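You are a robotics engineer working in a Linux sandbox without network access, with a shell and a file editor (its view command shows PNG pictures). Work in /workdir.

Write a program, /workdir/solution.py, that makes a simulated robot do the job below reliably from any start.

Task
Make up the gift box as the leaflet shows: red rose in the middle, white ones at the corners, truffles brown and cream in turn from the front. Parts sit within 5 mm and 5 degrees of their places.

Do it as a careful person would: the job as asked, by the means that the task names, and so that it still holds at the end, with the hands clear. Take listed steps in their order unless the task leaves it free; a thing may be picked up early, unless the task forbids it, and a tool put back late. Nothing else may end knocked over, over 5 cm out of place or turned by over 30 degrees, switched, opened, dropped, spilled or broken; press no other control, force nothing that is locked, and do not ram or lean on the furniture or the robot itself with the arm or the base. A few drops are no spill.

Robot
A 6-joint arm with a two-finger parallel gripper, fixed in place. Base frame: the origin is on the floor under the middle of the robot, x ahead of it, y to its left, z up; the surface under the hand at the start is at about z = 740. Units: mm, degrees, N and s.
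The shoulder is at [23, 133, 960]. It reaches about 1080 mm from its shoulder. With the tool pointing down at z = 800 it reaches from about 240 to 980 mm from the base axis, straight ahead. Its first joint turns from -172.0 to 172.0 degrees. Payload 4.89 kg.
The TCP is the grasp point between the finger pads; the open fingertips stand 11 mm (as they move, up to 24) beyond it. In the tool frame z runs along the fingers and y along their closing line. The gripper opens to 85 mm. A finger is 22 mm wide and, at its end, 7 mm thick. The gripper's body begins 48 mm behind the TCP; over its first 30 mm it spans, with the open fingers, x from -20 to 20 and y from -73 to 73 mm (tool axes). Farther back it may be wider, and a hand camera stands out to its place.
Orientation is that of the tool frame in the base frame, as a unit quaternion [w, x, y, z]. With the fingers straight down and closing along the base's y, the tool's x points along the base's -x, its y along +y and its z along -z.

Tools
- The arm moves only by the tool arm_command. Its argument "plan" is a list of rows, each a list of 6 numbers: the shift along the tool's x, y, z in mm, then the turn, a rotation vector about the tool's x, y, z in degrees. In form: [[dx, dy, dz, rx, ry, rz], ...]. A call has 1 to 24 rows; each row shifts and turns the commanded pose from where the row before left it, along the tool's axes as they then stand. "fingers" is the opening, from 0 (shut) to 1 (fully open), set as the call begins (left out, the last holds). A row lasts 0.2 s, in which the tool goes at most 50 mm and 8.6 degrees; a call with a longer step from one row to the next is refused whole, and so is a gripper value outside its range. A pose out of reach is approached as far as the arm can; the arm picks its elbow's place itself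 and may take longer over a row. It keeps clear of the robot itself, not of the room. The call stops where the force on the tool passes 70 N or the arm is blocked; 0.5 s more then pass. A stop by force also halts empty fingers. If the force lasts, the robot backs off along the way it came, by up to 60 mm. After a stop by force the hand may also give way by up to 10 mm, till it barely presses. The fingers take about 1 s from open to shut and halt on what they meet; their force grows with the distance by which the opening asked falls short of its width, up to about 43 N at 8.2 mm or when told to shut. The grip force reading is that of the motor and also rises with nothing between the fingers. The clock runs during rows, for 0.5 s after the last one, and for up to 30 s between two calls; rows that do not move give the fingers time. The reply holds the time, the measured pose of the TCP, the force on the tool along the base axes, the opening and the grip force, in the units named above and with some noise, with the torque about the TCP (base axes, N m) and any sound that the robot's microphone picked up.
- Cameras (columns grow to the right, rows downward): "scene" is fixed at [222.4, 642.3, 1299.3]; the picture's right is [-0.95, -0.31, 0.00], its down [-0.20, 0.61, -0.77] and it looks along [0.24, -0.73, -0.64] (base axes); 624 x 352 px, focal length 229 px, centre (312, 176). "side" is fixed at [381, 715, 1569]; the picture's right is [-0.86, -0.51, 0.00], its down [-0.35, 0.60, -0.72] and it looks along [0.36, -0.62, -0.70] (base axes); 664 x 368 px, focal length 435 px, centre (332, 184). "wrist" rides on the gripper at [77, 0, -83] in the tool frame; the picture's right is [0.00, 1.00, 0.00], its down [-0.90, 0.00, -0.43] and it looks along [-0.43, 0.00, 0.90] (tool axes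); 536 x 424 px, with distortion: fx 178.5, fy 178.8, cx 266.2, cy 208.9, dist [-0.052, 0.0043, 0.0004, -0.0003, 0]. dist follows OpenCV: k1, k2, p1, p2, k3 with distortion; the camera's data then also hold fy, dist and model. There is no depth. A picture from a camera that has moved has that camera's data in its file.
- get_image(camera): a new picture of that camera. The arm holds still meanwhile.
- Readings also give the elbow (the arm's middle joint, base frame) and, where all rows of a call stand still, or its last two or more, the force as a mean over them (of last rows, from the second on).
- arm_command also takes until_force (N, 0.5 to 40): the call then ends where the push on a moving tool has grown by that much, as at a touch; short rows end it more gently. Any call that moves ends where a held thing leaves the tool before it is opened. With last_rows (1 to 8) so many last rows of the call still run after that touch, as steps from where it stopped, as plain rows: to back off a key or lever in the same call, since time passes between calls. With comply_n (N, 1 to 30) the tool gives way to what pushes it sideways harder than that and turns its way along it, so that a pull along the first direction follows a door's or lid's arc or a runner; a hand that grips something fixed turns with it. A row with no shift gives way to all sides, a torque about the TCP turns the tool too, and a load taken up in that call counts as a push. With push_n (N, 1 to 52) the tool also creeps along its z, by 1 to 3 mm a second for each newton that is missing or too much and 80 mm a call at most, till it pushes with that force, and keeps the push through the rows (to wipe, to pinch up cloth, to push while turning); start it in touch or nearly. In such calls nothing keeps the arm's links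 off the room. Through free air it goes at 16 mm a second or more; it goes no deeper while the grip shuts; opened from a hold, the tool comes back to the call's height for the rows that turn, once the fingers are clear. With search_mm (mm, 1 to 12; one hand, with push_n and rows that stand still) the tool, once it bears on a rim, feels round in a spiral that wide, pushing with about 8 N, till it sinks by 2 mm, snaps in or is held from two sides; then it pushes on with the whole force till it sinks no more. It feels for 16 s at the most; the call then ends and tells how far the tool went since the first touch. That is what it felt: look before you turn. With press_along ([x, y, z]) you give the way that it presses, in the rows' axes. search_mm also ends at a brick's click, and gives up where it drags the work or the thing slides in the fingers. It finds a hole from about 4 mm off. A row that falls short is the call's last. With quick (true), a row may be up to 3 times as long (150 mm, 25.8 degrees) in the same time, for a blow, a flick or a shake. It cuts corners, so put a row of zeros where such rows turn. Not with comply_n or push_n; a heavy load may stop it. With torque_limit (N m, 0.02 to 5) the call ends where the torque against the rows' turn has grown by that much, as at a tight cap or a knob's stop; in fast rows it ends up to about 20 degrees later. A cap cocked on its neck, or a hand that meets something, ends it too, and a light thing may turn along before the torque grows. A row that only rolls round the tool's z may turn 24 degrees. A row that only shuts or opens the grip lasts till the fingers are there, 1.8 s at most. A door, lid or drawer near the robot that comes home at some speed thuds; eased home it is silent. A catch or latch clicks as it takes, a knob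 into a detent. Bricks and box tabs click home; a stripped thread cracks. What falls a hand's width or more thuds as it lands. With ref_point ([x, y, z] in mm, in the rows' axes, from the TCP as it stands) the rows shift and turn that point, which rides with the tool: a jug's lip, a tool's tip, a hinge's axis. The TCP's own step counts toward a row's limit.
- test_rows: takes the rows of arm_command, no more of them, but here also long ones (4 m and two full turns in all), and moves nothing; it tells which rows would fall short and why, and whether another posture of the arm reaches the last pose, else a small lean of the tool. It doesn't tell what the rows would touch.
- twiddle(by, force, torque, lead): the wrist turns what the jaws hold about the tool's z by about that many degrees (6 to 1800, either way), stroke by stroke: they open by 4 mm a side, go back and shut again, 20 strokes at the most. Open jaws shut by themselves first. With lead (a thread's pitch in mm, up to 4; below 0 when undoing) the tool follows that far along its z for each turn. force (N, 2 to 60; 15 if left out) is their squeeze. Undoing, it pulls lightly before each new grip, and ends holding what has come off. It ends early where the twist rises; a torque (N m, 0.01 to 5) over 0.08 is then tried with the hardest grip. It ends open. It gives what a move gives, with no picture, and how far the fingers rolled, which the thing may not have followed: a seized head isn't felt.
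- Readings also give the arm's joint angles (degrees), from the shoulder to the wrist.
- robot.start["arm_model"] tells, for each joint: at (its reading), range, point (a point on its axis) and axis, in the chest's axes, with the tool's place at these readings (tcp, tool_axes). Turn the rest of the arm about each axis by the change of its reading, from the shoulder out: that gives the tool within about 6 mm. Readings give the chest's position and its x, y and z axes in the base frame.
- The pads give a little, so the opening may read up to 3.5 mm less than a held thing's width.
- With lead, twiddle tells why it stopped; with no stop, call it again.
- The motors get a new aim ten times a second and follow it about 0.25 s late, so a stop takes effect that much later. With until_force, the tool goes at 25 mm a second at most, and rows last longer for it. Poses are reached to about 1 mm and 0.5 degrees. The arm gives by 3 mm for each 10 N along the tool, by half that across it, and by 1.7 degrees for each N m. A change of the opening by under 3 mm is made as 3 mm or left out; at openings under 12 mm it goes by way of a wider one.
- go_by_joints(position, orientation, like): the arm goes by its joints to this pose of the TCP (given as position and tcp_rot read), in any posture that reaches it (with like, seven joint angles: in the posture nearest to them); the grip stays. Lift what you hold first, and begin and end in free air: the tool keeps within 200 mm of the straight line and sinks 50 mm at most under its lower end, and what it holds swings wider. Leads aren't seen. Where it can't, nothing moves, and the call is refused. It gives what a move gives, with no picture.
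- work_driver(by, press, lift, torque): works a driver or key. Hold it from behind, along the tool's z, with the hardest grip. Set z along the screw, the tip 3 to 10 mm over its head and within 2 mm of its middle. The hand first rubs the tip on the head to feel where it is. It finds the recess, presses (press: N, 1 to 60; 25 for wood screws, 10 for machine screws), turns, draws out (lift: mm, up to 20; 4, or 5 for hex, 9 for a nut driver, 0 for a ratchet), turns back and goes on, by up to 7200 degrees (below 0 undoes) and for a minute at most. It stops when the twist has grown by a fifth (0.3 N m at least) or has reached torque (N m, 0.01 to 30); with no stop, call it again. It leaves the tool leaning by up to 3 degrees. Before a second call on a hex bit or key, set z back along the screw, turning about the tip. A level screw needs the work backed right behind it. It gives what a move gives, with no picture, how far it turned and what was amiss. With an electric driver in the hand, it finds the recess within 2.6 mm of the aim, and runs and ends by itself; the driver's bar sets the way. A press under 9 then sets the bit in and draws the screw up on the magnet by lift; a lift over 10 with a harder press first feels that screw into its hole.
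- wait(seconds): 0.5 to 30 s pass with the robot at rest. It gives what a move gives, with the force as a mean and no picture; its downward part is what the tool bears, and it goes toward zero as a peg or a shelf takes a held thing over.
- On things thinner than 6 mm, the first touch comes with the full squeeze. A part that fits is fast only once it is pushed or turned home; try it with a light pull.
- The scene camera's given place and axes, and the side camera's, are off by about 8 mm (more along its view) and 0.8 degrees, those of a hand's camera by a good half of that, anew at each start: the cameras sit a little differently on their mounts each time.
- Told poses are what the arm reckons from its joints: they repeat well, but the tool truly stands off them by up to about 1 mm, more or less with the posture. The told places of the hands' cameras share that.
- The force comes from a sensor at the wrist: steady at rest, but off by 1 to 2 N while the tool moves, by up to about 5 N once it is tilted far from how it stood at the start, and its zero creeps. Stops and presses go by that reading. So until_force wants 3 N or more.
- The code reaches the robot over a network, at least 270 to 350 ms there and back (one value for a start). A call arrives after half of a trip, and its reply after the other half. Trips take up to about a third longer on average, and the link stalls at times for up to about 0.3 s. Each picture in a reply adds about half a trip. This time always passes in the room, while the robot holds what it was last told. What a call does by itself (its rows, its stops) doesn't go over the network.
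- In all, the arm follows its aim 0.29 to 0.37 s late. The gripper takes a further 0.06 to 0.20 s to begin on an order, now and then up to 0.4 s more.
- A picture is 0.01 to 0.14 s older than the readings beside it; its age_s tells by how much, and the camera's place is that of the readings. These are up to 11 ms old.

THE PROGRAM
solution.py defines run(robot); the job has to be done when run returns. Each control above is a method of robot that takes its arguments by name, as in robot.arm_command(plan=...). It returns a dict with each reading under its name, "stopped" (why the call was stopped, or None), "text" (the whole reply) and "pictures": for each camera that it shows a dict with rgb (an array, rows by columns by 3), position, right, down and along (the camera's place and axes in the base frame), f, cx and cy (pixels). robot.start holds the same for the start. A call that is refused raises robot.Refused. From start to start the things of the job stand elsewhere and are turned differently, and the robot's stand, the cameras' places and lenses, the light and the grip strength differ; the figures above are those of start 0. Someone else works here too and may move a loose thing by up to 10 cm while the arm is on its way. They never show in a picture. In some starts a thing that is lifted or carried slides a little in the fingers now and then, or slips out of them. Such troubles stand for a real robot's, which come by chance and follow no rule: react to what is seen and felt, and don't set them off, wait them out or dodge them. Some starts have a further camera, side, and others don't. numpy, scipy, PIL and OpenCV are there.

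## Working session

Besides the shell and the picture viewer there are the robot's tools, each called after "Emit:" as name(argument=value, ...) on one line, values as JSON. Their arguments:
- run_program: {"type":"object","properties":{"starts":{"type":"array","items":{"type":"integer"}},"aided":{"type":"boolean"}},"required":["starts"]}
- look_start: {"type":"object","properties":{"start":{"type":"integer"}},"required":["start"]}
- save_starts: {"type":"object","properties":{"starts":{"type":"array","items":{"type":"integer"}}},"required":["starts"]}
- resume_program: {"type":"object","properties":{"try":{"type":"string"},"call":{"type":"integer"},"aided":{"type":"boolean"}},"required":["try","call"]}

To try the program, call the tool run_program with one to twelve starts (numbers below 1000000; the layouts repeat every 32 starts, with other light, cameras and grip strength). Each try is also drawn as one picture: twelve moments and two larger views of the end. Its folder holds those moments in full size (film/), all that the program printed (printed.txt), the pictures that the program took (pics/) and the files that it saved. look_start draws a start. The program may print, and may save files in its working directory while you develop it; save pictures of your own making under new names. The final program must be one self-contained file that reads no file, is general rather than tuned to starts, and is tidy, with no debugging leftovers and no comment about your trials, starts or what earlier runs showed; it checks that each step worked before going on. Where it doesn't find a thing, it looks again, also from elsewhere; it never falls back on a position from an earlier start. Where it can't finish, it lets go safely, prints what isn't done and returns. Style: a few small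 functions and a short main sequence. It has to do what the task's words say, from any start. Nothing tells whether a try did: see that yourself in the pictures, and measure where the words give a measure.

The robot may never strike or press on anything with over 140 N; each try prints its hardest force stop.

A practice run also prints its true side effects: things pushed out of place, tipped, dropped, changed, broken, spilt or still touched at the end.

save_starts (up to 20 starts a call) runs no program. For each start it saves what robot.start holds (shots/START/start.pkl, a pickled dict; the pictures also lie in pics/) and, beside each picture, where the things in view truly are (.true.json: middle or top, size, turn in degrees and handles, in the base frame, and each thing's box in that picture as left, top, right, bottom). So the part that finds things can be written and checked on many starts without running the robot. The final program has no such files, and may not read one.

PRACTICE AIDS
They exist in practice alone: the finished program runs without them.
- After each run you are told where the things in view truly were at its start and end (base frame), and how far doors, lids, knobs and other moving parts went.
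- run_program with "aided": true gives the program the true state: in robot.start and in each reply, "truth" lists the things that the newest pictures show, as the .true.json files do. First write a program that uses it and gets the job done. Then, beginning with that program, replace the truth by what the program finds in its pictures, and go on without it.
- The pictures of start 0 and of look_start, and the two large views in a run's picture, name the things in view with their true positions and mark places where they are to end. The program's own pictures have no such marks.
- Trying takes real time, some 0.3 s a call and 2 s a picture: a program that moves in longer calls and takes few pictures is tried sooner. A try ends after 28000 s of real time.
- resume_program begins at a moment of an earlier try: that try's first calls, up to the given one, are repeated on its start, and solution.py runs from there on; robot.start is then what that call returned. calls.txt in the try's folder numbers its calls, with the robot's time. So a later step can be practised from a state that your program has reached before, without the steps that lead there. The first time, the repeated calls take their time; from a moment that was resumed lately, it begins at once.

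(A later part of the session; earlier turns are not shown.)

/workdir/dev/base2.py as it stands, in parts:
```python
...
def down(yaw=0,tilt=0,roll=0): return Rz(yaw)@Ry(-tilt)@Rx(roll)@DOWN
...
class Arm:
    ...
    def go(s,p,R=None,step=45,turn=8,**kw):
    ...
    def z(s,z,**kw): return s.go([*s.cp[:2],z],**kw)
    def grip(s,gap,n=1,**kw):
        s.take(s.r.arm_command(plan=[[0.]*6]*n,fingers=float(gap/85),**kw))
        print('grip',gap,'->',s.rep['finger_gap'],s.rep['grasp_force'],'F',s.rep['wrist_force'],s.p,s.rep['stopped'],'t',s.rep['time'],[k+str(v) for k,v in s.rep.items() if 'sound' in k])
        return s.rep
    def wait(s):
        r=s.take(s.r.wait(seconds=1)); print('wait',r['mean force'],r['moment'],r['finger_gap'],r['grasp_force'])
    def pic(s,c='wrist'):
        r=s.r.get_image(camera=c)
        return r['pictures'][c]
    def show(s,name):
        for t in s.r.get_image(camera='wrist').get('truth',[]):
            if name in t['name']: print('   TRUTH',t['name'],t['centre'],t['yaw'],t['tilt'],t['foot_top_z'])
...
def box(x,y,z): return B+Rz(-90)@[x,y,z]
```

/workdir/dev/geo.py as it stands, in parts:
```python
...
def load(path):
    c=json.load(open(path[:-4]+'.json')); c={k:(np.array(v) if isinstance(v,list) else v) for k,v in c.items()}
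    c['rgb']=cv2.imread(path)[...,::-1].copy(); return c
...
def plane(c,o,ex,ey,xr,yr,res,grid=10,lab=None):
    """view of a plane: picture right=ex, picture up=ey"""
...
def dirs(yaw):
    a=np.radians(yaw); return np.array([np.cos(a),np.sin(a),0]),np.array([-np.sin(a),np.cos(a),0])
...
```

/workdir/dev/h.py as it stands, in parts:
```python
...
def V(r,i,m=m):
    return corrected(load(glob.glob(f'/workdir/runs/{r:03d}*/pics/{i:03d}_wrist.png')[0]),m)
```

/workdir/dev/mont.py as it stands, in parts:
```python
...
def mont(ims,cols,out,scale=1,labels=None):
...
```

```bash
cd /workdir; cat dev/base2.py dev/geo.py dev/cal1.py dev/h.py dev/v.py dev/mont.py
```

```text
import numpy as np, cv2, pickle, json
from scipy.spatial.transform import Rotation as Rot
def Rq(q): return Rot.from_quat([q[1],q[2],q[3],q[0]]).as_matrix()
def Rz(a): return Rot.from_euler('z',a,degrees=True).as_matrix()
def Ry(a): return Rot.from_euler('y',a,degrees=True).as_matrix()
def Rx(a): return Rot.from_euler('x',a,degrees=True).as_matrix()
DOWN=np.diag([-1.,1,-1])
def down(yaw=0,tilt=0,roll=0): return Rz(yaw)@Ry(-tilt)@Rx(roll)@DOWN
def tip(g): return np.interp(g,[0,10,25,40,55,70,85],[24.1,24.5,24.1,22.8,20.2,16.6,11.1])
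class Arm:
    def __init__(s,robot):
        s.r=robot; s.take(robot.start); s.cp,s.cR=s.p,s.R; s.n=0
    def take(s,rep):
        s.rep=rep; s.p=np.array(rep['position'],float); s.R=Rq(rep['tcp_rot']); return rep
    def rows(s,p0,R0,p,R,step=45,turn=8):
        rv=Rot.from_matrix(R0.T@R).as_rotvec(degrees=True)
        n=max(1,int(np.ceil(max(np.linalg.norm(p-p0)/step,np.linalg.norm(rv)/turn))))
        out=[];Rc=R0
        for i in range(n):
            out.append([*(Rc.T@(p-p0)/n),*(rv/n)]); Rc=Rc@Rot.from_rotvec(rv/n,degrees=True).as_matrix()
        return [[float(x) for x in r] for r in out]
    def go(s,p,R=None,step=45,turn=8,**kw):
        p=np.array(p,float); R=s.cR if R is None else R
        rows=s.rows(s.cp,s.cR,p,R,step,turn)
        while rows:
            s.take(s.r.arm_command(plan=rows[:24],**kw)); rows=rows[24:]
            if s.rep['stopped']: break
        e=Rot.from_matrix(s.R@R.T).as_rotvec(degrees=True)
        if s.rep['stopped'] or np.linalg.norm(s.p-p)>4: s.cp,s.cR=s.p,s.R
        else: s.cp,s.cR=p,R
        print('go',p.round(1),'err',(s.p-p).round(1),e.round(1),'F',s.rep['wrist_force'],'gap',s.rep['finger_gap'],s.rep['grasp_force'],(s.rep['stopped'] or '')[:90],'t',s.rep['time'],[k+str(v) for k,v in s.rep.items() if 'sound' in k])
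        return s.rep
    def z(s,z,**kw): return s.go([*s.cp[:2],z],**kw)
    def grip(s,gap,n=1,**kw):
        s.take(s.r.arm_command(plan=[[0.]*6]*n,fingers=float(gap/85),**kw))
        print('grip',gap,'->',s.rep['finger_gap'],s.rep['grasp_force'],'F',s.rep['wrist_force'],s.p,s.rep['stopped'],'t',s.rep['time'],[k+str(v) for k,v in s.rep.items() if 'sound' in k])
        return s.rep
    def wait(s):
        r=s.take(s.r.wait(seconds=1)); print('wait',r['mean force'],r['moment'],r['finger_gap'],r['grasp_force'])
    def pic(s,c='wrist'):
        r=s.r.get_image(camera=c)
        return r['pictures'][c]
    def show(s,name):
        for t in s.r.get_image(camera='wrist').get('truth',[]):
            if name in t['name']: print('   TRUTH',t['name'],t['centre'],t['yaw'],t['tilt'],t['foot_top_z'])
B=np.array([756.5,37.5,0])
def box(x,y,z): return B+Rz(-90)@[x,y,z]
import numpy as np, cv2, json, pickle
def load(path):
    c=json.load(open(path[:-4]+'.json')); c={k:(np.array(v) if isinstance(v,list) else v) for k,v in c.items()}
    c['rgb']=cv2.imread(path)[...,::-1].copy(); return c
def axes(c): return np.array([c['right'],c['down'],c['along']],float)
def K(c): return np.array([[c['f'],0,c['cx']],[0,c.get('fy',c['f']),c['cy']],[0,0,1.]])
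def ray(c,uv):
    uv=np.array(uv,float).reshape(-1,1,2)
    n=cv2.undistortPointsIter(uv,K(c),np.array(c.get('dist',np.zeros(5)),float),None,None,(3,50,1e-8)).reshape(-1,2)
    d=np.c_[n,np.ones(len(n))]@axes(c); return d/np.linalg.norm(d,axis=1)[:,None]
def onz(c,uv,z):
    d=ray(c,uv); p=np.array(c['position']); return p+d*((z-p[2])/d[:,2])[:,None]
def proj(c,P):
    q=(np.array(P,float)-c['position'])@axes(c).T
    x,y=q[...,0]/q[...,2],q[...,1]/q[...,2]
    k1,k2,p1,p2,k3=c.get('dist',np.zeros(5)); r=x*x+y*y; s=1+k1*r+k2*r*r+k3*r**3
    xd=x*s+2*p1*x*y+p2*(r+2*x*x); yd=y*s+p1*(r+2*y*y)+2*p2*x*y
    return np.stack([c['f']*xd+c['cx'],c.get('fy',c['f'])*yd+c['cy']],-1)
def tri(obs):
    A=np.zeros((3,3));b=np.zeros(3)
    for c,uv in obs:
        d=ray(c,uv)[0]; M=np.eye(3)-np.outer(d,d); A+=M; b+=M@c['position']
    return np.linalg.solve(A,b)
def ortho(c,centre,z,size,res=1.0,yaw=0):
    """top view: up = +x (turned by yaw), left = +y"""
    w,h=size; u,v=np.meshgrid((np.arange(int(w/res))-w/res/2+.5)*res,(np.arange(int(h/res))-h/res/2+.5)*res)
    a=np.radians(yaw); X=-v;Y=-u
    P=np.stack([centre[0]+X*np.cos(a)-Y*np.sin(a),centre[1]+X*np.sin(a)+Y*np.cos(a),np.full_like(u,z)],-1)
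    uv=proj(c,P).astype(np.float32)
    return cv2.remap(c['rgb'],uv[...,0],uv[...,1],cv2.INTER_CUBIC)
from scipy.spatial.transform import Rotation as Rot
def corrected(c,m):
    d=dict(c); A=axes(c); d['position']=c['position']+m[:3]@A
    B=Rot.from_rotvec(m[3:6],degrees=True).as_matrix().T@A
    d['right'],d['down'],d['along']=B
    return d
def plane(c,o,ex,ey,xr,yr,res,grid=10,lab=None):
    """view of a plane: picture right=ex, picture up=ey"""
    xs=np.arange(xr[0],xr[1],res); ys=np.arange(yr[1],yr[0],-res)
    u,v=np.meshgrid(xs,ys); P=np.array(o,float)+u[...,None]*np.array(ex,float)+v[...,None]*np.array(ey,float)
    uv=proj(c,P).astype(np.float32)
    im=cv2.remap(c['rgb'],uv[...,0],uv[...,1],cv2.INTER_CUBIC)[...,::-1].copy()
    if grid:
        for x in np.arange(np.ceil(xr[0]/grid)*grid,xr[1],grid):
            X=int(round((x-xr[0])/res)); cv2.putText(im,str(int(x)),(X-8,im.shape[0]-4),0,.35,(255,0,0),1)
            for y in np.arange(np.ceil(yr[0]/grid)*grid,yr[1],grid):
                Y=int(round((yr[1]-y)/res)); cv2.drawMarker(im,(X,Y),(255,0,0),0,5,1)
        for y in np.arange(np.ceil(yr[0]/grid)*grid,yr[1],grid):
            cv2.putText(im,str(int(y)),(2,int((yr[1]-y)/res)+4),0,.35,(255,0,0),1)
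    if lab: cv2.putText(im,str(lab),(30,14),0,.5,(0,255,255),2)
    return im
def dirs(yaw):
    a=np.radians(yaw); return np.array([np.cos(a),np.sin(a),0]),np.array([-np.sin(a),np.cos(a),0])
Z=np.array([0,0,1.])
import sys; sys.path.insert(0,'/workdir/dev')
from geo import *
from scipy.spatial.transform import Rotation as Rot
from scipy.optimize import least_squares
import glob
def corrected(c,m):
    d=dict(c); A=axes(c); d['position']=c['position']+m[:3]@A
    B=Rot.from_rotvec(m[3:6],degrees=True).as_matrix().T@A
    d['right'],d['down'],d['along']=B
    if len(m)>6: d['f']=c['f']*(1+m[6]/100); d['fy']=c['fy']*(1+m[6]/100); d['cx']=c['cx']+m[7]; d['cy']=c['cy']+m[8]
    return d
def rect(w,h,z,step=5):
    P=[];N=[]
    for s in(-1,1):
        for t in np.arange(-w/2+4,w/2-3,step): P.append([t,s*h/2,z]);N.append([0,s,0])
        for t in np.arange(-h/2+4,h/2-3,step): P.append([s*w/2,t,z]);N.append([s,0,0])
    return np.array(P),np.array(N,float)
def place(P,q):
    return P@Rot.from_euler('z',q[3],degrees=True).as_matrix().T+q[:3]
def find(c,P,N,r):
    uv=proj(c,P); T=np.cross(N,[0,0,1]); t=proj(c,P+T*.5)-uv; t/=np.linalg.norm(t,axis=1)[:,None]
    n=np.c_[t[:,1],-t[:,0]]; n*=np.sign(((proj(c,P+N*.5)-uv)*n).sum(1))[:,None]
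    o=np.arange(-r,r+.01,.25)
    g=cv2.GaussianBlur(c['rgb'][...,2].astype(np.float32),(0,0),.6)
    S=0
    for k in(-1,0,1):
        X=(uv[:,None]+o[None,:,None]*n[:,None]+k*t[:,None]).astype(np.float32)
        S=S+cv2.remap(g,X[...,0],X[...,1],cv2.INTER_CUBIC)/3
    D=S[:,:-4]-S[:,4:]; k=D.argmax(1); i=np.arange(len(P)); k=np.clip(k,1,D.shape[1]-2)
    a,b,d=D[i,k-1],D[i,k],D[i,k+1]; off=o[k+2]+.25*np.clip((a-d)/(2*(a-2*b+d)-1e-6),-1,1)
    ok=(b>20)&(uv[:,0]>5)&(uv[:,0]<530)&(uv[:,1]>5)&((uv[:,1]<232)|((abs(uv[:,0]-266)<45)&(uv[:,1]<310)))
    Q=np.array([757,39,0])
    ok&=((c['position']-P)*N).sum(1)<2
    return uv+off[:,None]*n,n,ok
if __name__=='__main__':
    fs=sorted(glob.glob('runs/005_start0/pics/0*_wrist.png'))[1:15]
    V=[load(f) for f in fs]
    P,N=rect(268,194,60)
    for free in (6,9):
        x=np.r_[757,39,740,-90,0,np.zeros(free)]
        for r in (12,6,3,2):
            obs=[find(corrected(c,x[5:]),place(P,x),place(N,np.r_[0,0,0,x[3]]),r) for c in V]
            def res(x,split=False):
                o=[(((proj(corrected(c,x[5:]),place(P,x))-uv)*n).sum(1)+x[4])[ok] for c,(uv,n,ok) in zip(V,obs)]
                return o if split else np.concatenate(o)
            s=least_squares(res,x,loss='cauchy',f_scale=max(.4,r/8)); x=s.x
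        print(x.round(2),np.median(abs(s.fun)),len(s.fun))
        print(np.sqrt(np.diag(np.linalg.inv(s.jac.T@s.jac))).round(2)*.3)
        if free==6: np.save('tmp/m0.npy',x[5:])
        for c,(uv,n,ok),f in zip(V,obs,fs):
            cc=corrected(c,x[5:])
            t=least_squares(lambda q:(((proj(cc,place(P,q))-uv)*n).sum(1)+x[4])[ok],x[:4],loss='cauchy',f_scale=.4)
            print(f[-13:],(t.x-x[:4]).round(2),np.median(abs(t.fun)).round(2),ok.sum())
import sys,glob; sys.path.insert(0,'/workdir/dev')
from geo import *
from mont import mont
m=np.load('/workdir/tmp/m0.npy')
def V(r,i,m=m):
    return corrected(load(glob.glob(f'/workdir/runs/{r:03d}*/pics/{i:03d}_wrist.png')[0]),m)
import sys,glob,cv2
sys.path.insert(0,'/workdir/dev')
from mont import mont
# v.py run out cols scale crop(x0,y0,x1,y1) ids...
run,out,cols,sc,crop=sys.argv[1:6]; ids=sys.argv[6:]
x0,y0,x1,y1=map(int,crop.split(',')) if crop!='-' else (0,0,999,999)
fs=sorted(glob.glob(f'/workdir/runs/{run}*/pics/[0-9]*_*.png'),key=lambda f:int(f.split('/')[-1].split('_')[0]))
sel=[]
for i in ids:
    if ':' in i:
        a,b=map(int,i.split(':')); sel+=[f for f in fs if a<=int(f.split('/')[-1].split('_')[0])<=b and not f.split('/')[-1].startswith('000')]
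    else: sel+=[f for f in fs if int(f.split('/')[-1].split('_')[0])==int(i)]
ims=[cv2.resize(cv2.imread(f)[y0:y1,x0:x1],None,fx=float(sc),fy=float(sc),interpolation=cv2.INTER_CUBIC if float(sc)>=1 else cv2.INTER_AREA) for f in sel]
mont(ims,int(cols),f'/workdir/tmp/{out}.png',1,[f.split('/')[-1][:-4] for f in sel])
import sys,cv2,numpy as np
def mont(ims,cols,out,scale=1,labels=None):
    h=max(i.shape[0] for i in ims); w=max(i.shape[1] for i in ims)
    rows=(len(ims)+cols-1)//cols
    M=np.zeros((rows*h,cols*w,3),np.uint8)
    for k,i in enumerate(ims):
        if i.ndim==2: i=cv2.cvtColor(i,cv2.COLOR_GRAY2BGR)
        i=i.copy()
        if labels: cv2.putText(i,str(labels[k]),(4,16),0,0.55,(0,255,255),2)
        r,c=divmod(k,cols); M[r*h:r*h+i.shape[0],c*w:c*w+i.shape[1]]=i
    if scale!=1: M=cv2.resize(M,None,fx=scale,fy=scale,interpolation=cv2.INTER_AREA if scale<1 else cv2.INTER_CUBIC)
    cv2.imwrite(out,M)
if __name__=='__main__':
    out=sys.argv[1]; cols=int(sys.argv[2]); sc=float(sys.argv[3])
    mont([cv2.imread(f) for f in sys.argv[4:]],cols,out,sc,[f.split('/')[1][-8:]+' '+f.split('/')[-1][:-4] for f in sys.argv[4:]])
```

View /workdir/runs/007_start0/film.png

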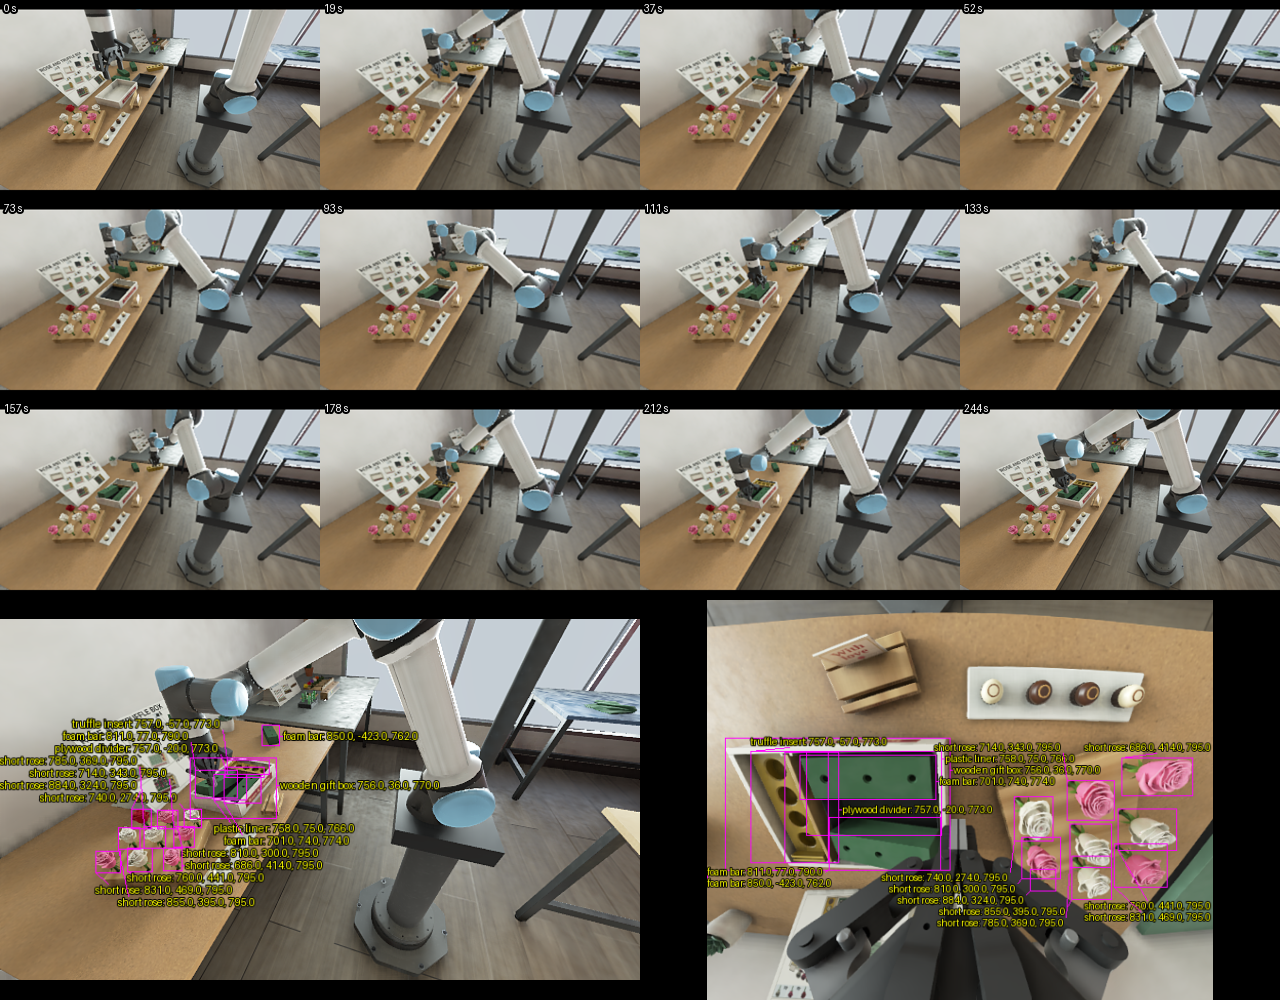

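```bash
cd /workdir; ls runs/007_start0/pics | grep png | tr '\n' ' '; echo; ls runs/005_start0/pics | grep png | tr '\n' ' '; echo; ls shots/0 shots/0/pics; cat shots/0/pics/000_scene.true.json | head -c 5000; cat runs/007_start0/calls.txt | tail -100 | head -70
```

```text
047_wrist.png 053_wrist.png 056_wrist.png 060_wrist.png 064_wrist.png 068_wrist.png 071_wrist.png 076_wrist.png 080_wrist.png 084_wrist.png 088_wrist.png 092_wrist.png 095_wrist.png 105_wrist.png 109_wrist.png 115_wrist.png 117_wrist.png 123_wrist.png 128_wrist.png 132_wrist.png 135_wrist.png 170_wrist.png 
000_scene.png 000_side.png 000_wrist.png 027_wrist.png 031_wrist.png 035_wrist.png 039_wrist.png 042_wrist.png 046_wrist.png 050_wrist.png 054_wrist.png 059_wrist.png 062_wrist.png 066_wrist.png 070_wrist.png 074_wrist.png 077_wrist.png 099_wrist.png 112_wrist.png 125_wrist.png 138_wrist.png 141_wrist.png 145_wrist.png 148_wrist.png 154_wrist.png 157_wrist.png 161_wrist.png 164_wrist.png 170_wrist.png 174_wrist.png 177_wrist.png 183_wrist.png 186_wrist.png 190_wrist.png 193_wrist.png 199_wrist.png 202_wrist.png 206_wrist.png 
shots/0:
pics
start.pkl

shots/0/pics:
000_scene.json
000_scene.png
000_scene.true.json
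000_side.json
000_side.png
000_side.true.json
000_wrist.json
000_wrist.png
000_wrist.true.json
{"time_s": 0.0, "things": [{"name": "wooden gift box", "centre": [757.0, 39.0, 770.0], "size": [268.0, 194.0, 60.0], "yaw": -90.0, "tilt": 0, "foot_top_z": [740.0, 800.0], "box": [185, 135, 269, 194]}, {"name": "plywood divider", "centre": [603.0, 87.0, 771.0], "size": [6.0, 175.0, 50.0], "yaw": 14.0, "tilt": 0, "foot_top_z": [746.0, 796.0], "box": [252, 156, 267, 198]}, {"name": "plastic liner", "centre": [646.0, -205.0, 758.0], "size": [168.0, 174.0, 36.0], "yaw": -91.0, "tilt": 0, "foot_top_z": [740.0, 776.0], "box": [257, 124, 305, 153]}, {"name": "foam bar", "centre": [849.0, -140.0, 762.0], "size": [159.0, 54.0, 44.0], "yaw": -1.0, "tilt": 0, "foot_top_z": [740.0, 784.0], "box": [217, 128, 254, 141]}, {"name": "foam bar", "centre": [906.0, -274.0, 762.0], "size": [159.0, 54.0, 44.0], "yaw": -30.0, "tilt": 0, "foot_top_z": [740.0, 784.0], "box": [228, 115, 254, 132]}, {"name": "foam bar", "centre": [881.0, -438.0, 762.0], "size": [159.0, 54.0, 44.0], "yaw": -51.0, "tilt": 0, "foot_top_z": [740.0, 784.0], "box": [252, 101, 268, 121]}, {"name": "short rose", "centre": [760.0, 441.0, 795.0], "size": [50.0, 38.0, 98.0], "yaw": -70.0, "tilt": 2, "foot_top_z": [745.0, 845.0], "box": [124, 223, 148, 246]}, {"name": "short rose", "centre": [831.0, 469.0, 795.0], "size": [52.0, 37.0, 98.0], "yaw": -30.0, "tilt": 2, "foot_top_z": [745.0, 845.0], "box": [93, 226, 117, 247]}, {"name": "short rose", "centre": [740.0, 274.0, 795.0], "size": [50.0, 38.0, 98.0], "yaw": 10.0, "tilt": 3, "foot_top_z": [745.0, 845.0], "box": [179, 185, 196, 203]}, {"name": "short rose", "centre": [810.0, 300.0, 795.0], "size": [52.0, 37.0, 98.0], "yaw": 50.0, "tilt": 2, "foot_top_z": [745.0, 845.0], "box": [153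, 186, 173, 204]}, {"name": "short rose", "centre": [884.0, 324.0, 795.0], "size": [47.0, 37.0, 97.0], "yaw": 90.0, "tilt": 3, "foot_top_z": [745.0, 844.0], "box": [128, 185, 147, 204]}, {"name": "short rose", "centre": [686.0, 414.0, 795.0], "size": [52.0, 37.0, 98.0], "yaw": 130.0, "tilt": 2, "foot_top_z": [745.0, 845.0], "box": [159, 223, 177, 245]}, {"name": "short rose", "centre": [855.0, 395.0, 795.0], "size": [50.0, 38.0, 98.0], "yaw": 170.0, "tilt": 3, "foot_top_z": [745.0, 845.0], "box": [115, 203, 136, 224]}, {"name": "short rose", "centre": [714.0, 343.0, 795.0], "size": [52.0, 37.0, 98.0], "yaw": -150.0, "tilt": 2, "foot_top_z": [745.0, 845.0], "box": [169, 202, 189, 222]}, {"name": "short rose", "centre": [785.0, 369.0, 795.0], "size": [50.0, 38.0, 98.0], "yaw": -110.0, "tilt": 2, "foot_top_z": [745.0, 845.0], "box": [140, 202, 161, 223]}, {"name": "truffle insert", "centre": [640.0, -478.0, 765.0], "size": [57.0, 174.0, 50.0], "yaw": 133.0, "tilt": 0, "foot_top_z": [740.0, 790.0], "box": [286, 104, 319, 122]}]}40 62.9 s arm_command
41 65.7 s arm_command
42 66.0 s get_image
43 68.4 s arm_command
44 70.3 s wait
45 70.6 s get_image
46 72.9 s arm_command
47 74.8 s wait
48 75.1 s get_image
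49 78.7 s arm_command
50 79.9 s arm_command
51 80.2 s get_image
52 83.0 s arm_command
53 84.8 s wait
54 85.2 s get_image
55 86.7 s arm_command
56 88.1 s arm_command
57 88.4 s get_image
58 92.8 s arm_command
59 94.2 s arm_command
60 97.0 s arm_command
61 97.2 s get_image
62 99.0 s arm_command
63 100.8 s wait
64 101.2 s get_image
65 103.5 s arm_command
66 105.4 s wait
67 105.7 s get_image
68 109.8 s arm_command
69 111.0 s arm_command
70 111.3 s get_image
71 115.9 s arm_command
72 117.7 s wait
73 118.1 s get_image
74 119.6 s arm_command
75 121.0 s arm_command
76 121.3 s get_image
77 125.5 s arm_command
78 127.3 s arm_command
79 131.6 s arm_command
80 132.8 s arm_command
81 134.6 s wait
82 136.8 s arm_command
83 138.6 s wait
84 138.9 s get_image
85 140.5 s arm_command
86 142.3 s wait
87 142.6 s get_image
88 144.2 s arm_command
89 146.2 s arm_command
90 148.4 s arm_command
91 149.8 s arm_command
92 150.1 s get_image
93 153.3 s arm_command
94 153.6 s get_image
95 155.3 s arm_command
96 157.2 s wait
97 159.4 s arm_command
98 161.2 s wait
99 161.6 s get_image
100 165.0 s arm_command
101 168.4 s arm_command
102 170.5 s arm_command
103 170.9 s get_image
104 176.7 s arm_command
105 178.5 s wait
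106 178.8 s get_image
107 180.6 s arm_command
108 182.2 s arm_command
109 182.5 s get_image
```

```bash
cd /workdir; python3 dev/v.py 005 a 3 1 0,0,536,320 138:206; python3 - <<'E'
import json,glob
for f in sorted(glob.glob('runs/005_start0/pics/[12]*_wrist.json')):
    c=json.load(open(f)); print(f[-14:],c['position'],c['along'],c['right'])
E
```

```text
112_wrist.json [679.7, 37.4, 871.7] [0.4302, 0.0009, -0.9027] [-0.0066, 1.0, -0.0021]
125_wrist.json [680.2, 38.8, 872.3] [0.4259, -0.0055, -0.9047] [-0.0003, 1.0, -0.0062]
138_wrist.json [522.6, 328.5, 883.0] [0.4261, 0.002, -0.9047] [-0.0033, 1.0, 0.0006]
141_wrist.json [585.7, 253.0, 882.2] [0.0742, 0.4211, -0.904] [-0.9843, 0.1766, 0.0015]
145_wrist.json [586.0, 404.5, 881.6] [0.0756, -0.422, -0.9034] [0.9846, 0.1749, 0.0007]
148_wrist.json [495.0, 328.7, 852.1] [0.7676, -0.0021, -0.6409] [0.0016, 1.0, -0.0013]
154_wrist.json [514.9, 67.3, 912.9] [0.4171, 0.1009, -0.9032] [-0.2452, 0.9695, -0.0049]
157_wrist.json [607.7, 10.6, 912.2] [-0.1007, 0.4187, -0.9025] [-0.9707, -0.2402, -0.003]
161_wrist.json [570.9, 159.9, 912.1] [0.1035, -0.4161, -0.9034] [0.9702, 0.2421, -0.0003]
164_wrist.json [656.6, 123.9, 911.8] [-0.3766, -0.2131, -0.9016] [0.5026, -0.8644, -0.0056]
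170_wrist.json [569.0, -206.2, 912.9] [0.4289, 0.0005, -0.9034] [0.0002, 1.0, 0.0006]
174_wrist.json [645.5, -283.2, 913.0] [-0.0045, 0.4304, -0.9027] [-1.0, -0.0033, 0.0034]
177_wrist.json [709.7, -248.7, 912.8] [-0.3586, 0.2476, -0.9] [-0.5867, -0.8097, 0.011]
183_wrist.json [583.0, -531.5, 897.3] [0.3147, 0.2904, -0.9037] [-0.6772, 0.7358, 0.0006]
186_wrist.json [685.8, -540.7, 897.2] [-0.253, 0.348, -0.9027] [-0.8114, -0.5845, 0.0021]
190_wrist.json [586.7, -422.6, 897.4] [0.2906, -0.3157, -0.9033] [0.7304, 0.683, -0.0037]
193_wrist.json [694.7, -426.5, 897.5] [-0.3132, -0.2958, -0.9024] [0.6852, -0.7284, 0.001]
199_wrist.json [771.2, -141.5, 893.6] [0.4286, 0.0013, -0.9035] [-0.0011, 1.0, 0.0009]
202_wrist.json [848.9, -217.9, 891.2] [-0.0049, 0.4285, -0.9036] [-1.0, -0.0001, 0.0053]
206_wrist.json [848.1, -63.8, 893.7] [0.0052, -0.4265, -0.9045] [1.0, 0.0038, 0.004]
```

View /workdir/tmp/a.png

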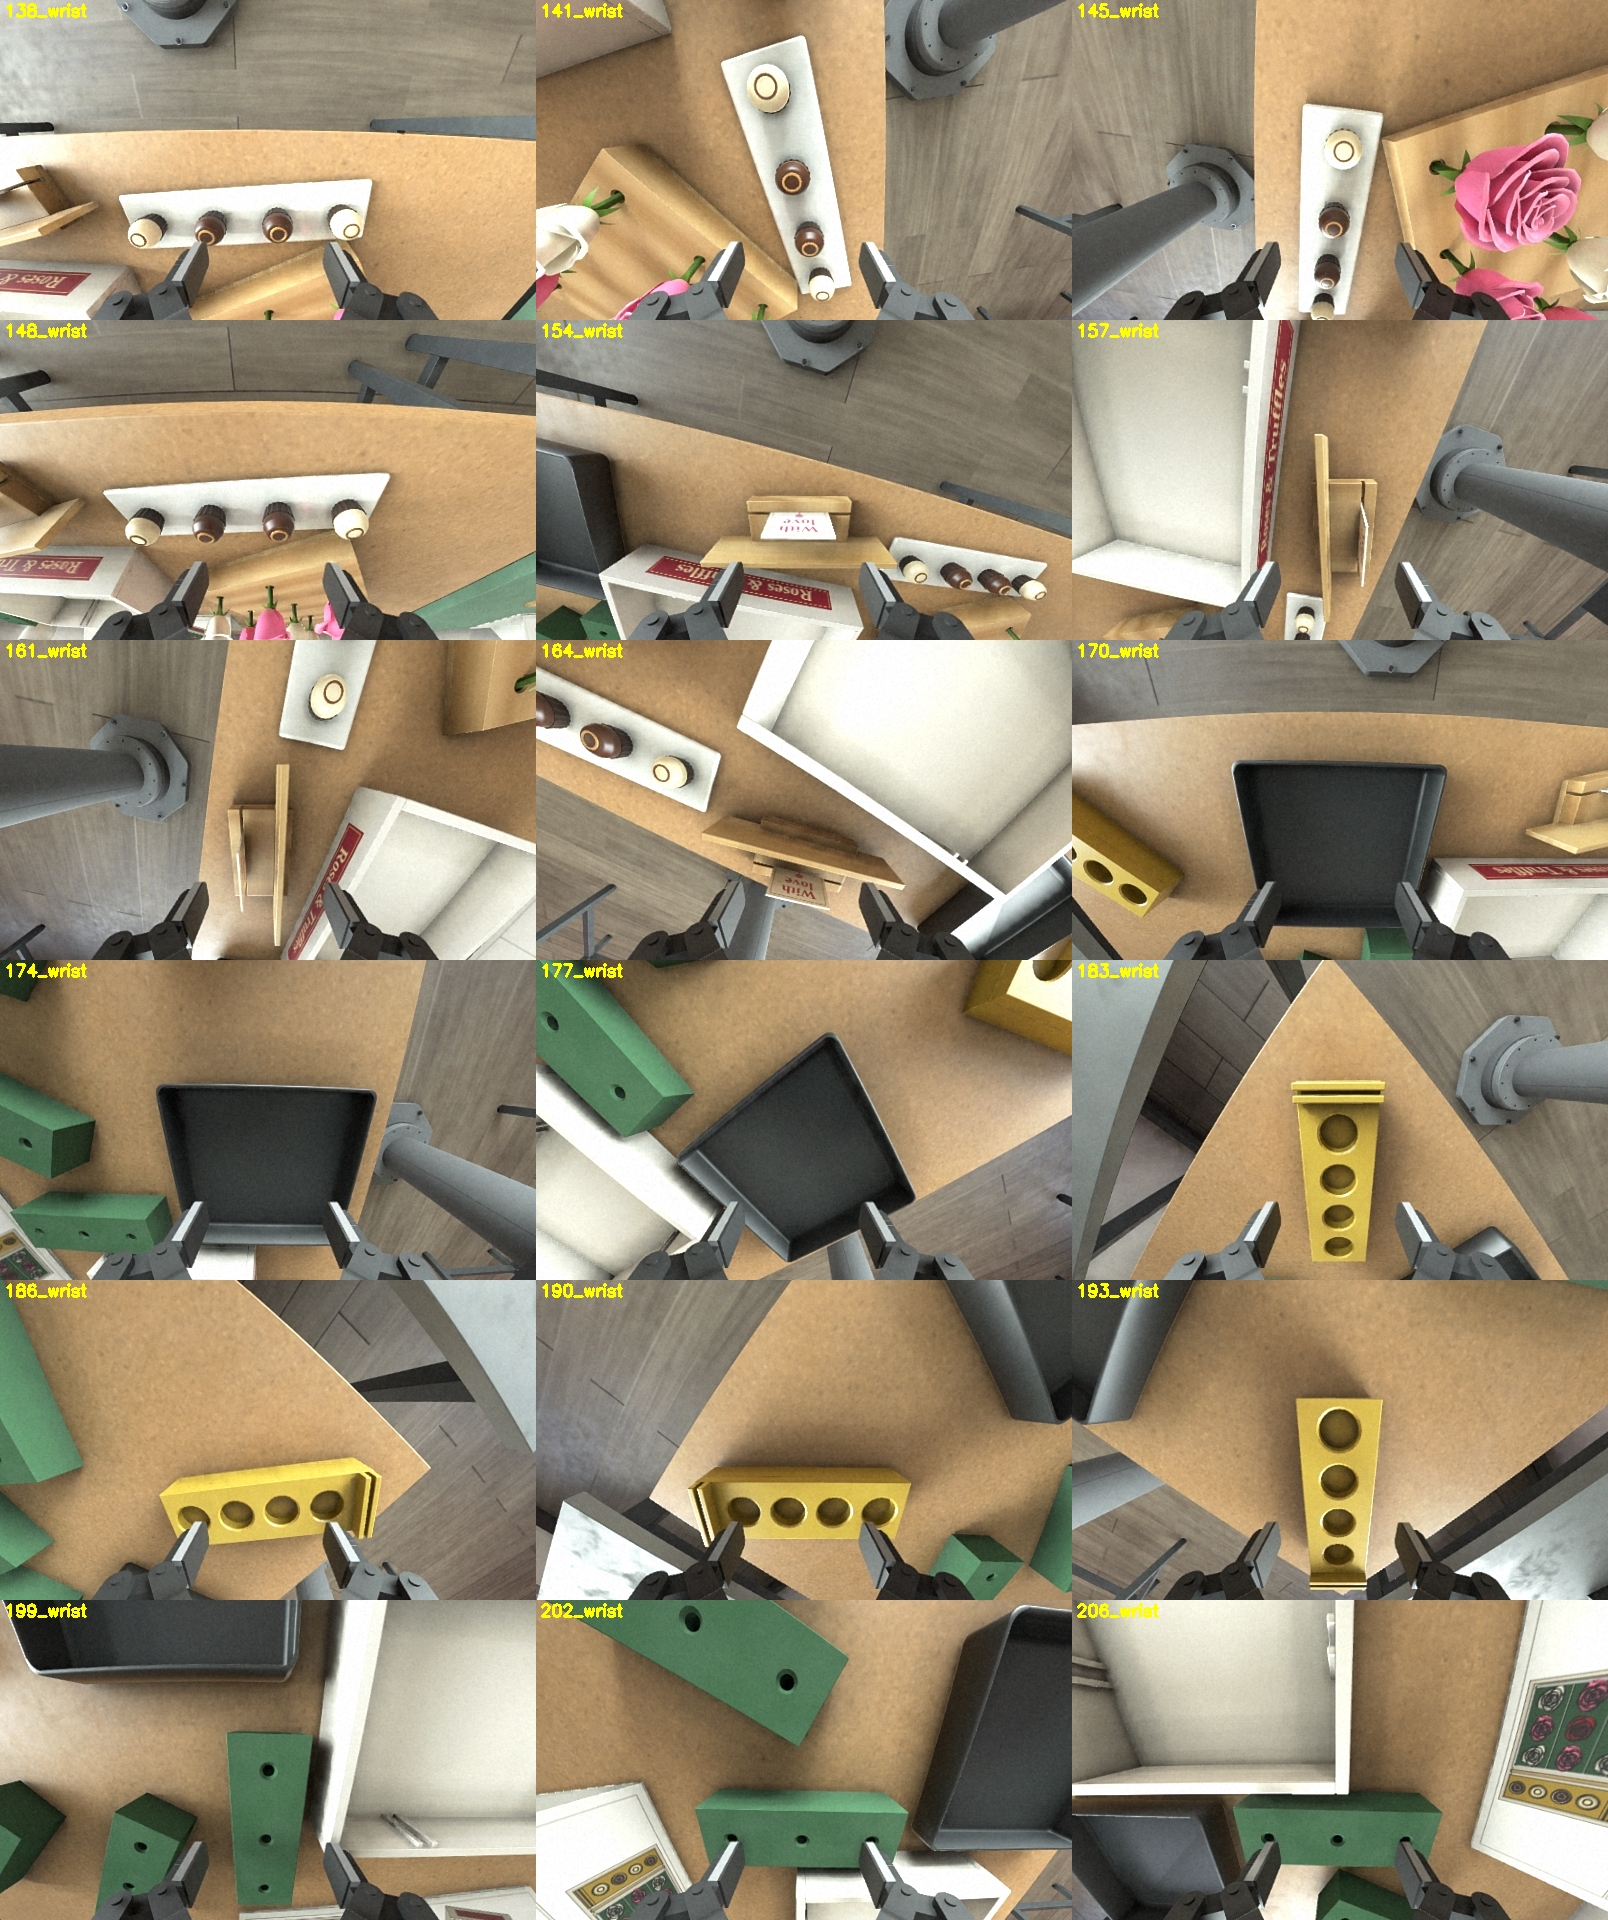

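```bash
cd /workdir; cat > tmp/t1.py <<'E'
import sys; sys.path.insert(0,'/workdir/dev')
from h import *
a,b,c=V(5,138),V(5,141),V(5,145)
ex,ey=dirs(-90)
ims=[plane(v,[0,0,773.5],[0,-1,0],[1,0,0],(-440,-200),(540,640),.25,10,i) for i,v in enumerate((a,b,c))]
mont(ims,1,'tmp/a.png')
ims=[plane(V(r,i),[0,0,807],[0,-1,0],[1,0,0],(-140,-20),(530,610),.2,10,i) for r,i in ((5,154),(5,157),(5,161),(7,170))]
mont(ims,2,'tmp/b.png')
E
python3 tmp/t1.py
```

```text
(no output)
```

View /workdir/tmp/a.png

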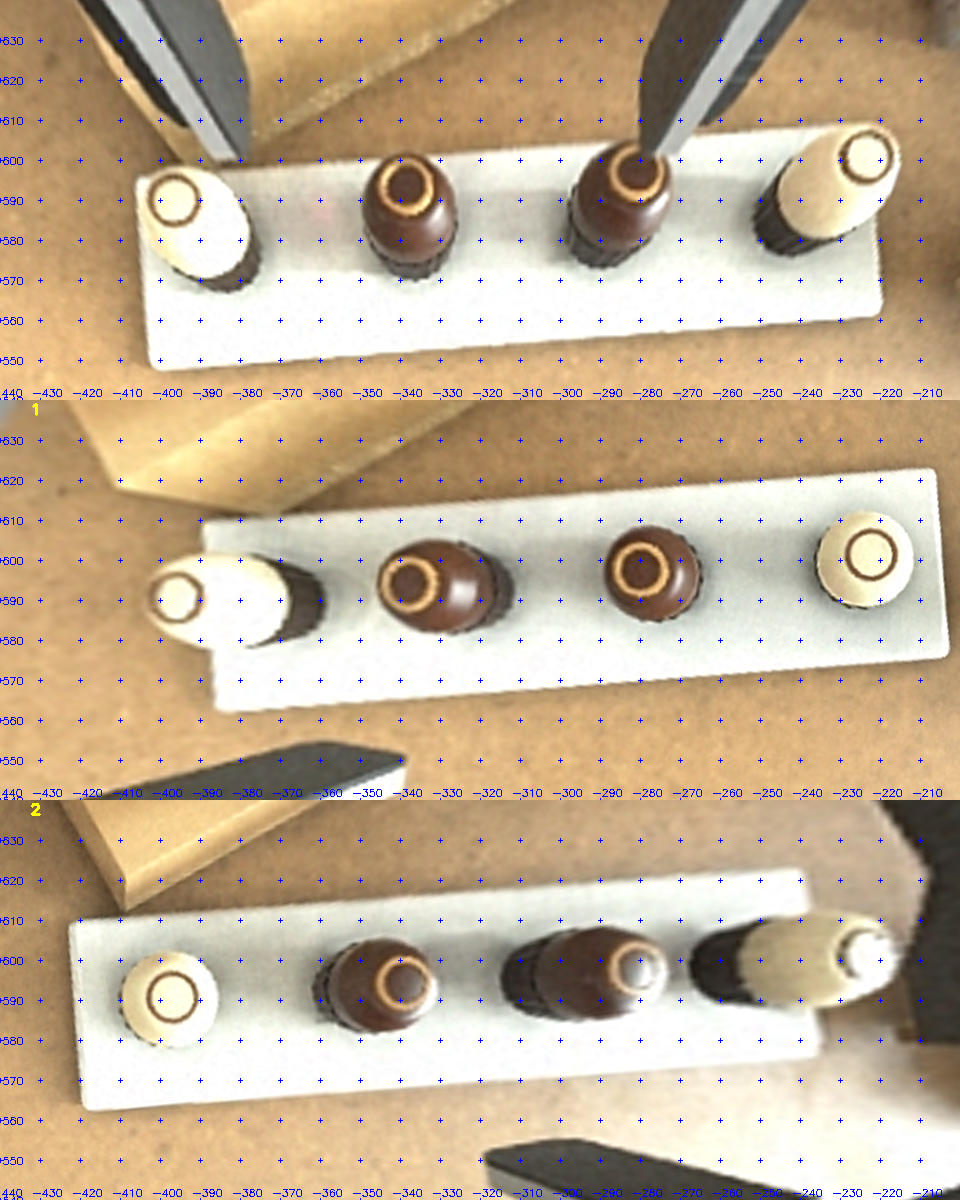

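View /workdir/tmp/b.png

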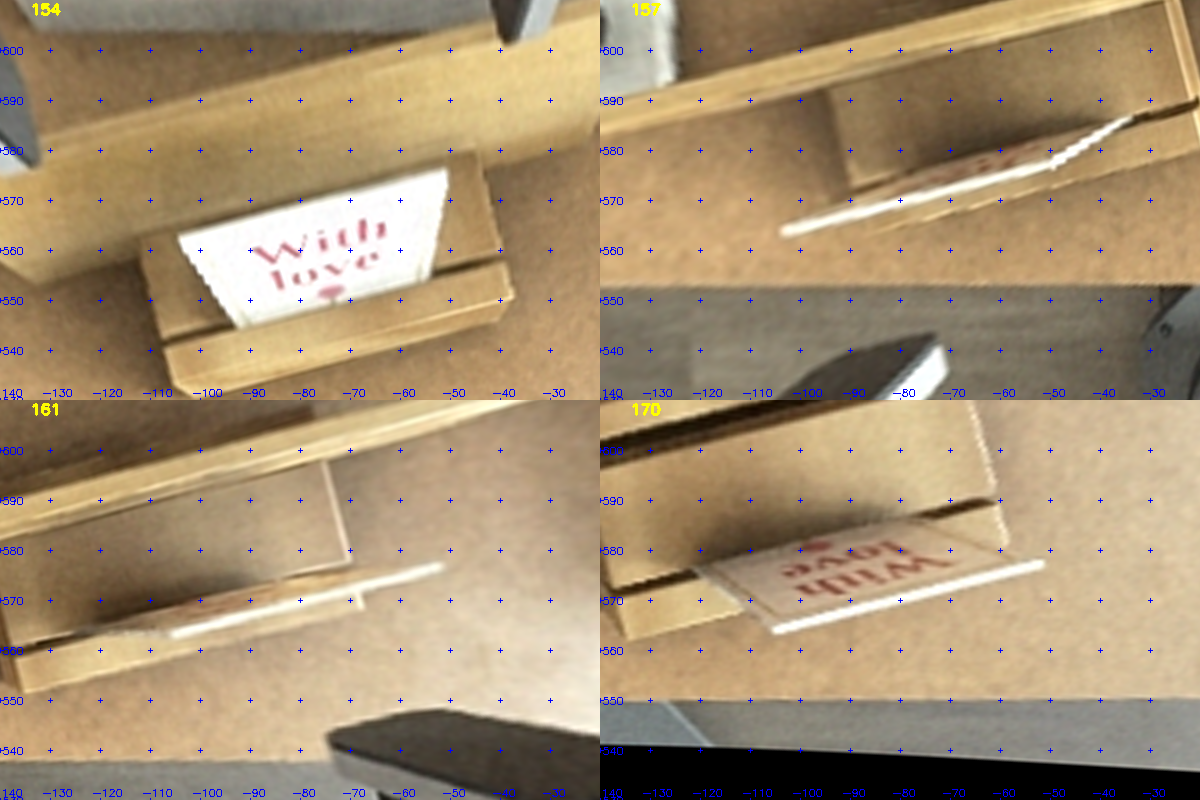

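```bash
cd /workdir; cat dev/base2.py > solution.py; cat >> solution.py <<'E'
B=np.array([756.0,37.0,0])
def run(robot):
    a=Arm(robot)
    a.go([750,-57,930],down(90)); a.go([700,0,930],down(0))
    def truffle(c,well,zt,gap):
        a.go([*c,930],down(0),fingers=36/85); a.z(830); a.pic(); a.z(zt+23,step=3,until_force=4); a.pic()
        for g in gap: a.grip(g); a.wait()
        a.z(930,step=25); a.wait(); a.pic()
        a.go(box(94,well,930),down(0)); a.z(850); a.pic(); a.z(800,step=2,until_force=3); a.wait(); a.pic(); a.grip(32); a.z(900); a.pic(); a.z(930)
    truffle((594,338.5),-66,759,[28,24,20])
    truffle((601,222.7),-27.2,757,[0])
    # card
    a.go([570.4,78.3,930],down(-76),fingers=16/85); a.z(850); a.pic(); a.z(807-15+24.4,step=3,until_force=4); a.pic(); a.grip(0); a.wait(); a.pic()
    a.z(930,step=20); a.pic()
    a.go(box(94,81,930),down(-90)); a.z(880); a.pic(); a.z(840,step=2,until_force=3); a.wait(); a.pic(); a.grip(14); a.z(930); a.pic()
    # roses
    a.go([700,150,980],down(0))
    def rose(c,yaw,hole,hy,zt=815):
        a.go([*c,980],down(yaw),fingers=60/85); a.z(900); a.pic(); a.z(zt+22.8,step=3,until_force=4); a.pic()
        a.grip(0); a.wait(); a.pic(); a.show('rose') if 0 else None
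        a.z(980,step=20); a.wait(); near(a)
        a.go(box(*hole,980),down(hy)); a.z(905); near(a); a.z(840,step=2,until_force=4); a.wait(); near(a); a.grip(a.rep['finger_gap']+8); a.z(980); near(a,box(*hole,0))
    def near(a,p=None):
        p=a.p if p is None else p
        for t in robot.get_image(camera='wrist').get('truth',[]):
            if 'rose' in t['name'] and np.hypot(*(np.array(t['centre'])-p)[:2])<30: print('   TRUTH',t['centre'],t['yaw'],t['tilt'],t['foot_top_z'],t['size'])
    rose((739.5,273),10,(-37-56,-55),45)
    rose((809.5,299),-40,(-37,-55),45)
    rose((785,368),-65,(-37+56,-55),45)
    a.go([700,100,950],down(0)); a.pic(); a.pic('scene')
E
```

```text
(no output)
```

Emit:
resume_program(try="007_start0", call=109, aided=true)

```text
start 0: the program ran to its end; ended at 410 s after 131 calls; force stops 0; side effects: gift rose2 broken; gift rose3 broken; gift rose8 broken; picture: runs/008_start0/film.png
truly, at the start (base frame, mm): wooden gift box middle [757.0, 39.0, 770.0], turned -90.0 degrees; plywood divider middle [603.0, 87.0, 771.0], turned 14.0 degrees; plastic liner middle [646.0, -205.0, 758.0], turned -91.0 degrees; foam bar middle [849.0, -140.0, 762.0], turned -1.0 degrees; foam bar middle [906.0, -274.0, 762.0], turned -30.0 degrees; foam bar middle [881.0, -438.0, 762.0], turned -51.0 degrees; short rose middle [760.0, 441.0, 795.0], turned -70.0 degrees; short rose middle [831.0, 469.0, 795.0], turned -30.0 degrees; short rose middle [740.0, 274.0, 795.0], turned 10.0 degrees; short rose middle [810.0, 300.0, 795.0], turned 50.0 degrees; short rose middle [884.0, 324.0, 795.0], turned 90.0 degrees; short rose middle [686.0, 414.0, 795.0], turned 130.0 degrees; short rose middle [855.0, 395.0, 795.0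], turned 170.0 degrees; short rose middle [714.0, 343.0, 795.0], turned -150.0 degrees; short rose middle [785.0, 369.0, 795.0], turned -110.0 degrees; truffle insert middle [640.0, -478.0, 765.0], turned 133.0 degrees
truly, at the end (base frame, mm): wooden gift box middle [756.0, 37.0, 770.0], turned -90.0 degrees; plywood divider middle [757.0, -20.0, 773.0], turned -90.0 degrees; plastic liner middle [758.0, 75.0, 766.0], turned -90.0 degrees; foam bar middle [811.0, 77.0, 790.0], turned 90.0 degrees; foam bar middle [701.0, 74.0, 774.0], turned 90.0 degrees; foam bar middle [850.0, -423.0, 762.0], turned -51.0 degrees; short rose middle [760.0, 441.0, 795.0], turned -70.0 degrees; short rose middle [831.0, 469.0, 795.0], turned -30.0 degrees; short rose middle [699.0, 132.0, 801.0], turned 43.0 degrees; short rose middle [704.0, 72.0, 801.0], turned 135.0 degrees; short rose middle [884.0, 324.0, 795.0], turned 90.0 degrees; short rose middle [686.0, 414.0, 795.0], turned 130.0 degrees; short rose middle [855.0, 395.0, 795.0], turned 170.0 degrees; short rose middle [714.0, 343.0, 795.0], turned -150.0 degrees; short rose middle [743.0, 60.0, 783.0], turned -19.0 degrees; truffle insert middle [757.0, -57.0, 773.0], turned -90.0 degrees
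0.05, 0.0] 28.0 34.7
   TRUTH [809.0, 299.0, 934.0] 50.0 2 [884.0, 983.0] [52.0, 37.0, 98.0]
go [701.  74. 980.] err [ 0.6  0.3 -0.9] [-0.2  0.3  0. ] F [-0.2, 1.7, -0.6] gap 28.0 35.4  t 355.7 []
go [701.  74. 905.] err [ 0.1  0.2 -1. ] [-0.2  0.2  0.1] F [-0.4, 0.4, -0.5] gap 28.0 35.1  t 357.1 []
   TRUTH [700.0, 73.0, 860.0] 135.0 2 [810.0, 909.0] [52.0, 37.0, 98.0]
go [701.  74. 840.] err [0.8 0.3 5.3] [-0.2  0.2  0.1] F [-0.4, 1.1, 0.1] gap 28.0 35.6 stopped in row 8: the force on the tool changed by as much as was asked; the commanded pos t 365.9 []
wait [-0.65, 0.89, 0.03] [-0.12, -0.06, 0.01] 28.0 35.2
   TRUTH [701.0, 73.0, 801.0] 135.0 2 [751.0, 850.0] [52.0, 37.0, 98.0]
grip 36.0 -> 36.4 0.1 F [-0.6, 1.0, 0.0] [701.8  74.3 845.3] None t 369.6 []
go [701.8  74.3 980. ] err [-1.4  0.1  0. ] [-0.1 -0.   0. ] F [0.0, 0.6, -0.7] gap 36.4 0.0  t 371.2 []
   TRUTH [701.0, 72.0, 801.0] 135.0 3 [751.0, 851.0] [52.0, 37.0, 98.0]
go [785. 368. 980.] err [ 0.1 -0.2 -0.1] [-0.1 -0.2 -0.3] F [-0.5, 1.0, -0.7] gap 60.4 0.1  t 375.6 []
go [785. 368. 900.] err [ 0.1 -0.3 -0.6] [-0.1 -0.1 -0.3] F [-0.1, 0.8, -0.5] gap 60.4 0.0  t 377.0 []
go [785.  368.  837.8] err [-0.5 -0.8 -1.4] [-0.  -0.3 -0.3] F [-0.4, 0.2, -0.5] gap 60.4 0.0  t 382.6 []
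grip 0 -> 28.0 37.9 F [-0.5, 0.2, 3.8] [785.  367.2 839.3] None t 385.6 []
wait [-0.79, 0.42, 3.93] [-0.13, -0.06, 0.02] 25.2 34.2
go [785. 368. 980.] err [ 0.1 -0.4 -0.4] [-0.2 -0.3 -0.3] F [-0.6, 0.4, -0.7] gap 25.2 34.1  t 390.4 []
wait [-0.45, 0.43, -0.73] [-0.04, -0.08, -0.01] 25.2 34.1
   TRUTH [783.0, 369.0, 935.0] -110.0 3 [884.0, 985.0] [50.0, 38.0, 98.0]
go [701.  18. 980.] err [-1.  -0.3 -0.7] [-0.1 -0.3 -0.1] F [-0.2, 0.8, -0.6] gap 23.6 35.7  t 396.6 []
go [701.  18. 905.] err [-0.2 -0.3 -0.6] [-0.1 -0.1 -0.1] F [-0.9, 0.8, -0.5] gap 23.6 36.1  t 397.9 []
   TRUTH [700.0, 15.0, 860.0] 0.0 3 [810.0, 910.0] [50.0, 38.0, 98.0]
go [701.  18. 840.] err [-0.7 -0.1 48.5] [-0.1  0.1 -0.1] F [-0.4, 0.8, 1.1] gap 23.6 35.7 stopped in row 10: the force on the tool changed by as much as was asked; the commanded po t 401.3 []
wait [-0.25, 0.62, 1.28] [-0.13, -0.13, 0.01] 23.6 35.7
   TRUTH [699.0, 15.0, 844.0] 0.0 3 [794.0, 895.0] [50.0, 38.0, 98.0]
grip 31.6 -> 31.2 0.1 F [-0.5, 0.6, 0.1] [700.3  17.9 888.9] None t 405.1 []
go [700.3  17.9 980. ] err [-0.4  0.1  0. ] [0. 0. 0.] F [0.0, 0.4, -0.4] gap 31.2 0.1  t 406.6 []
go [700. 100. 950.] err [-0.5  0.4  0. ] [-0.1 -0.1  0.1] F [-0.2, 0.6, -0.1] gap 31.2 0.1  t 409.3 []
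```

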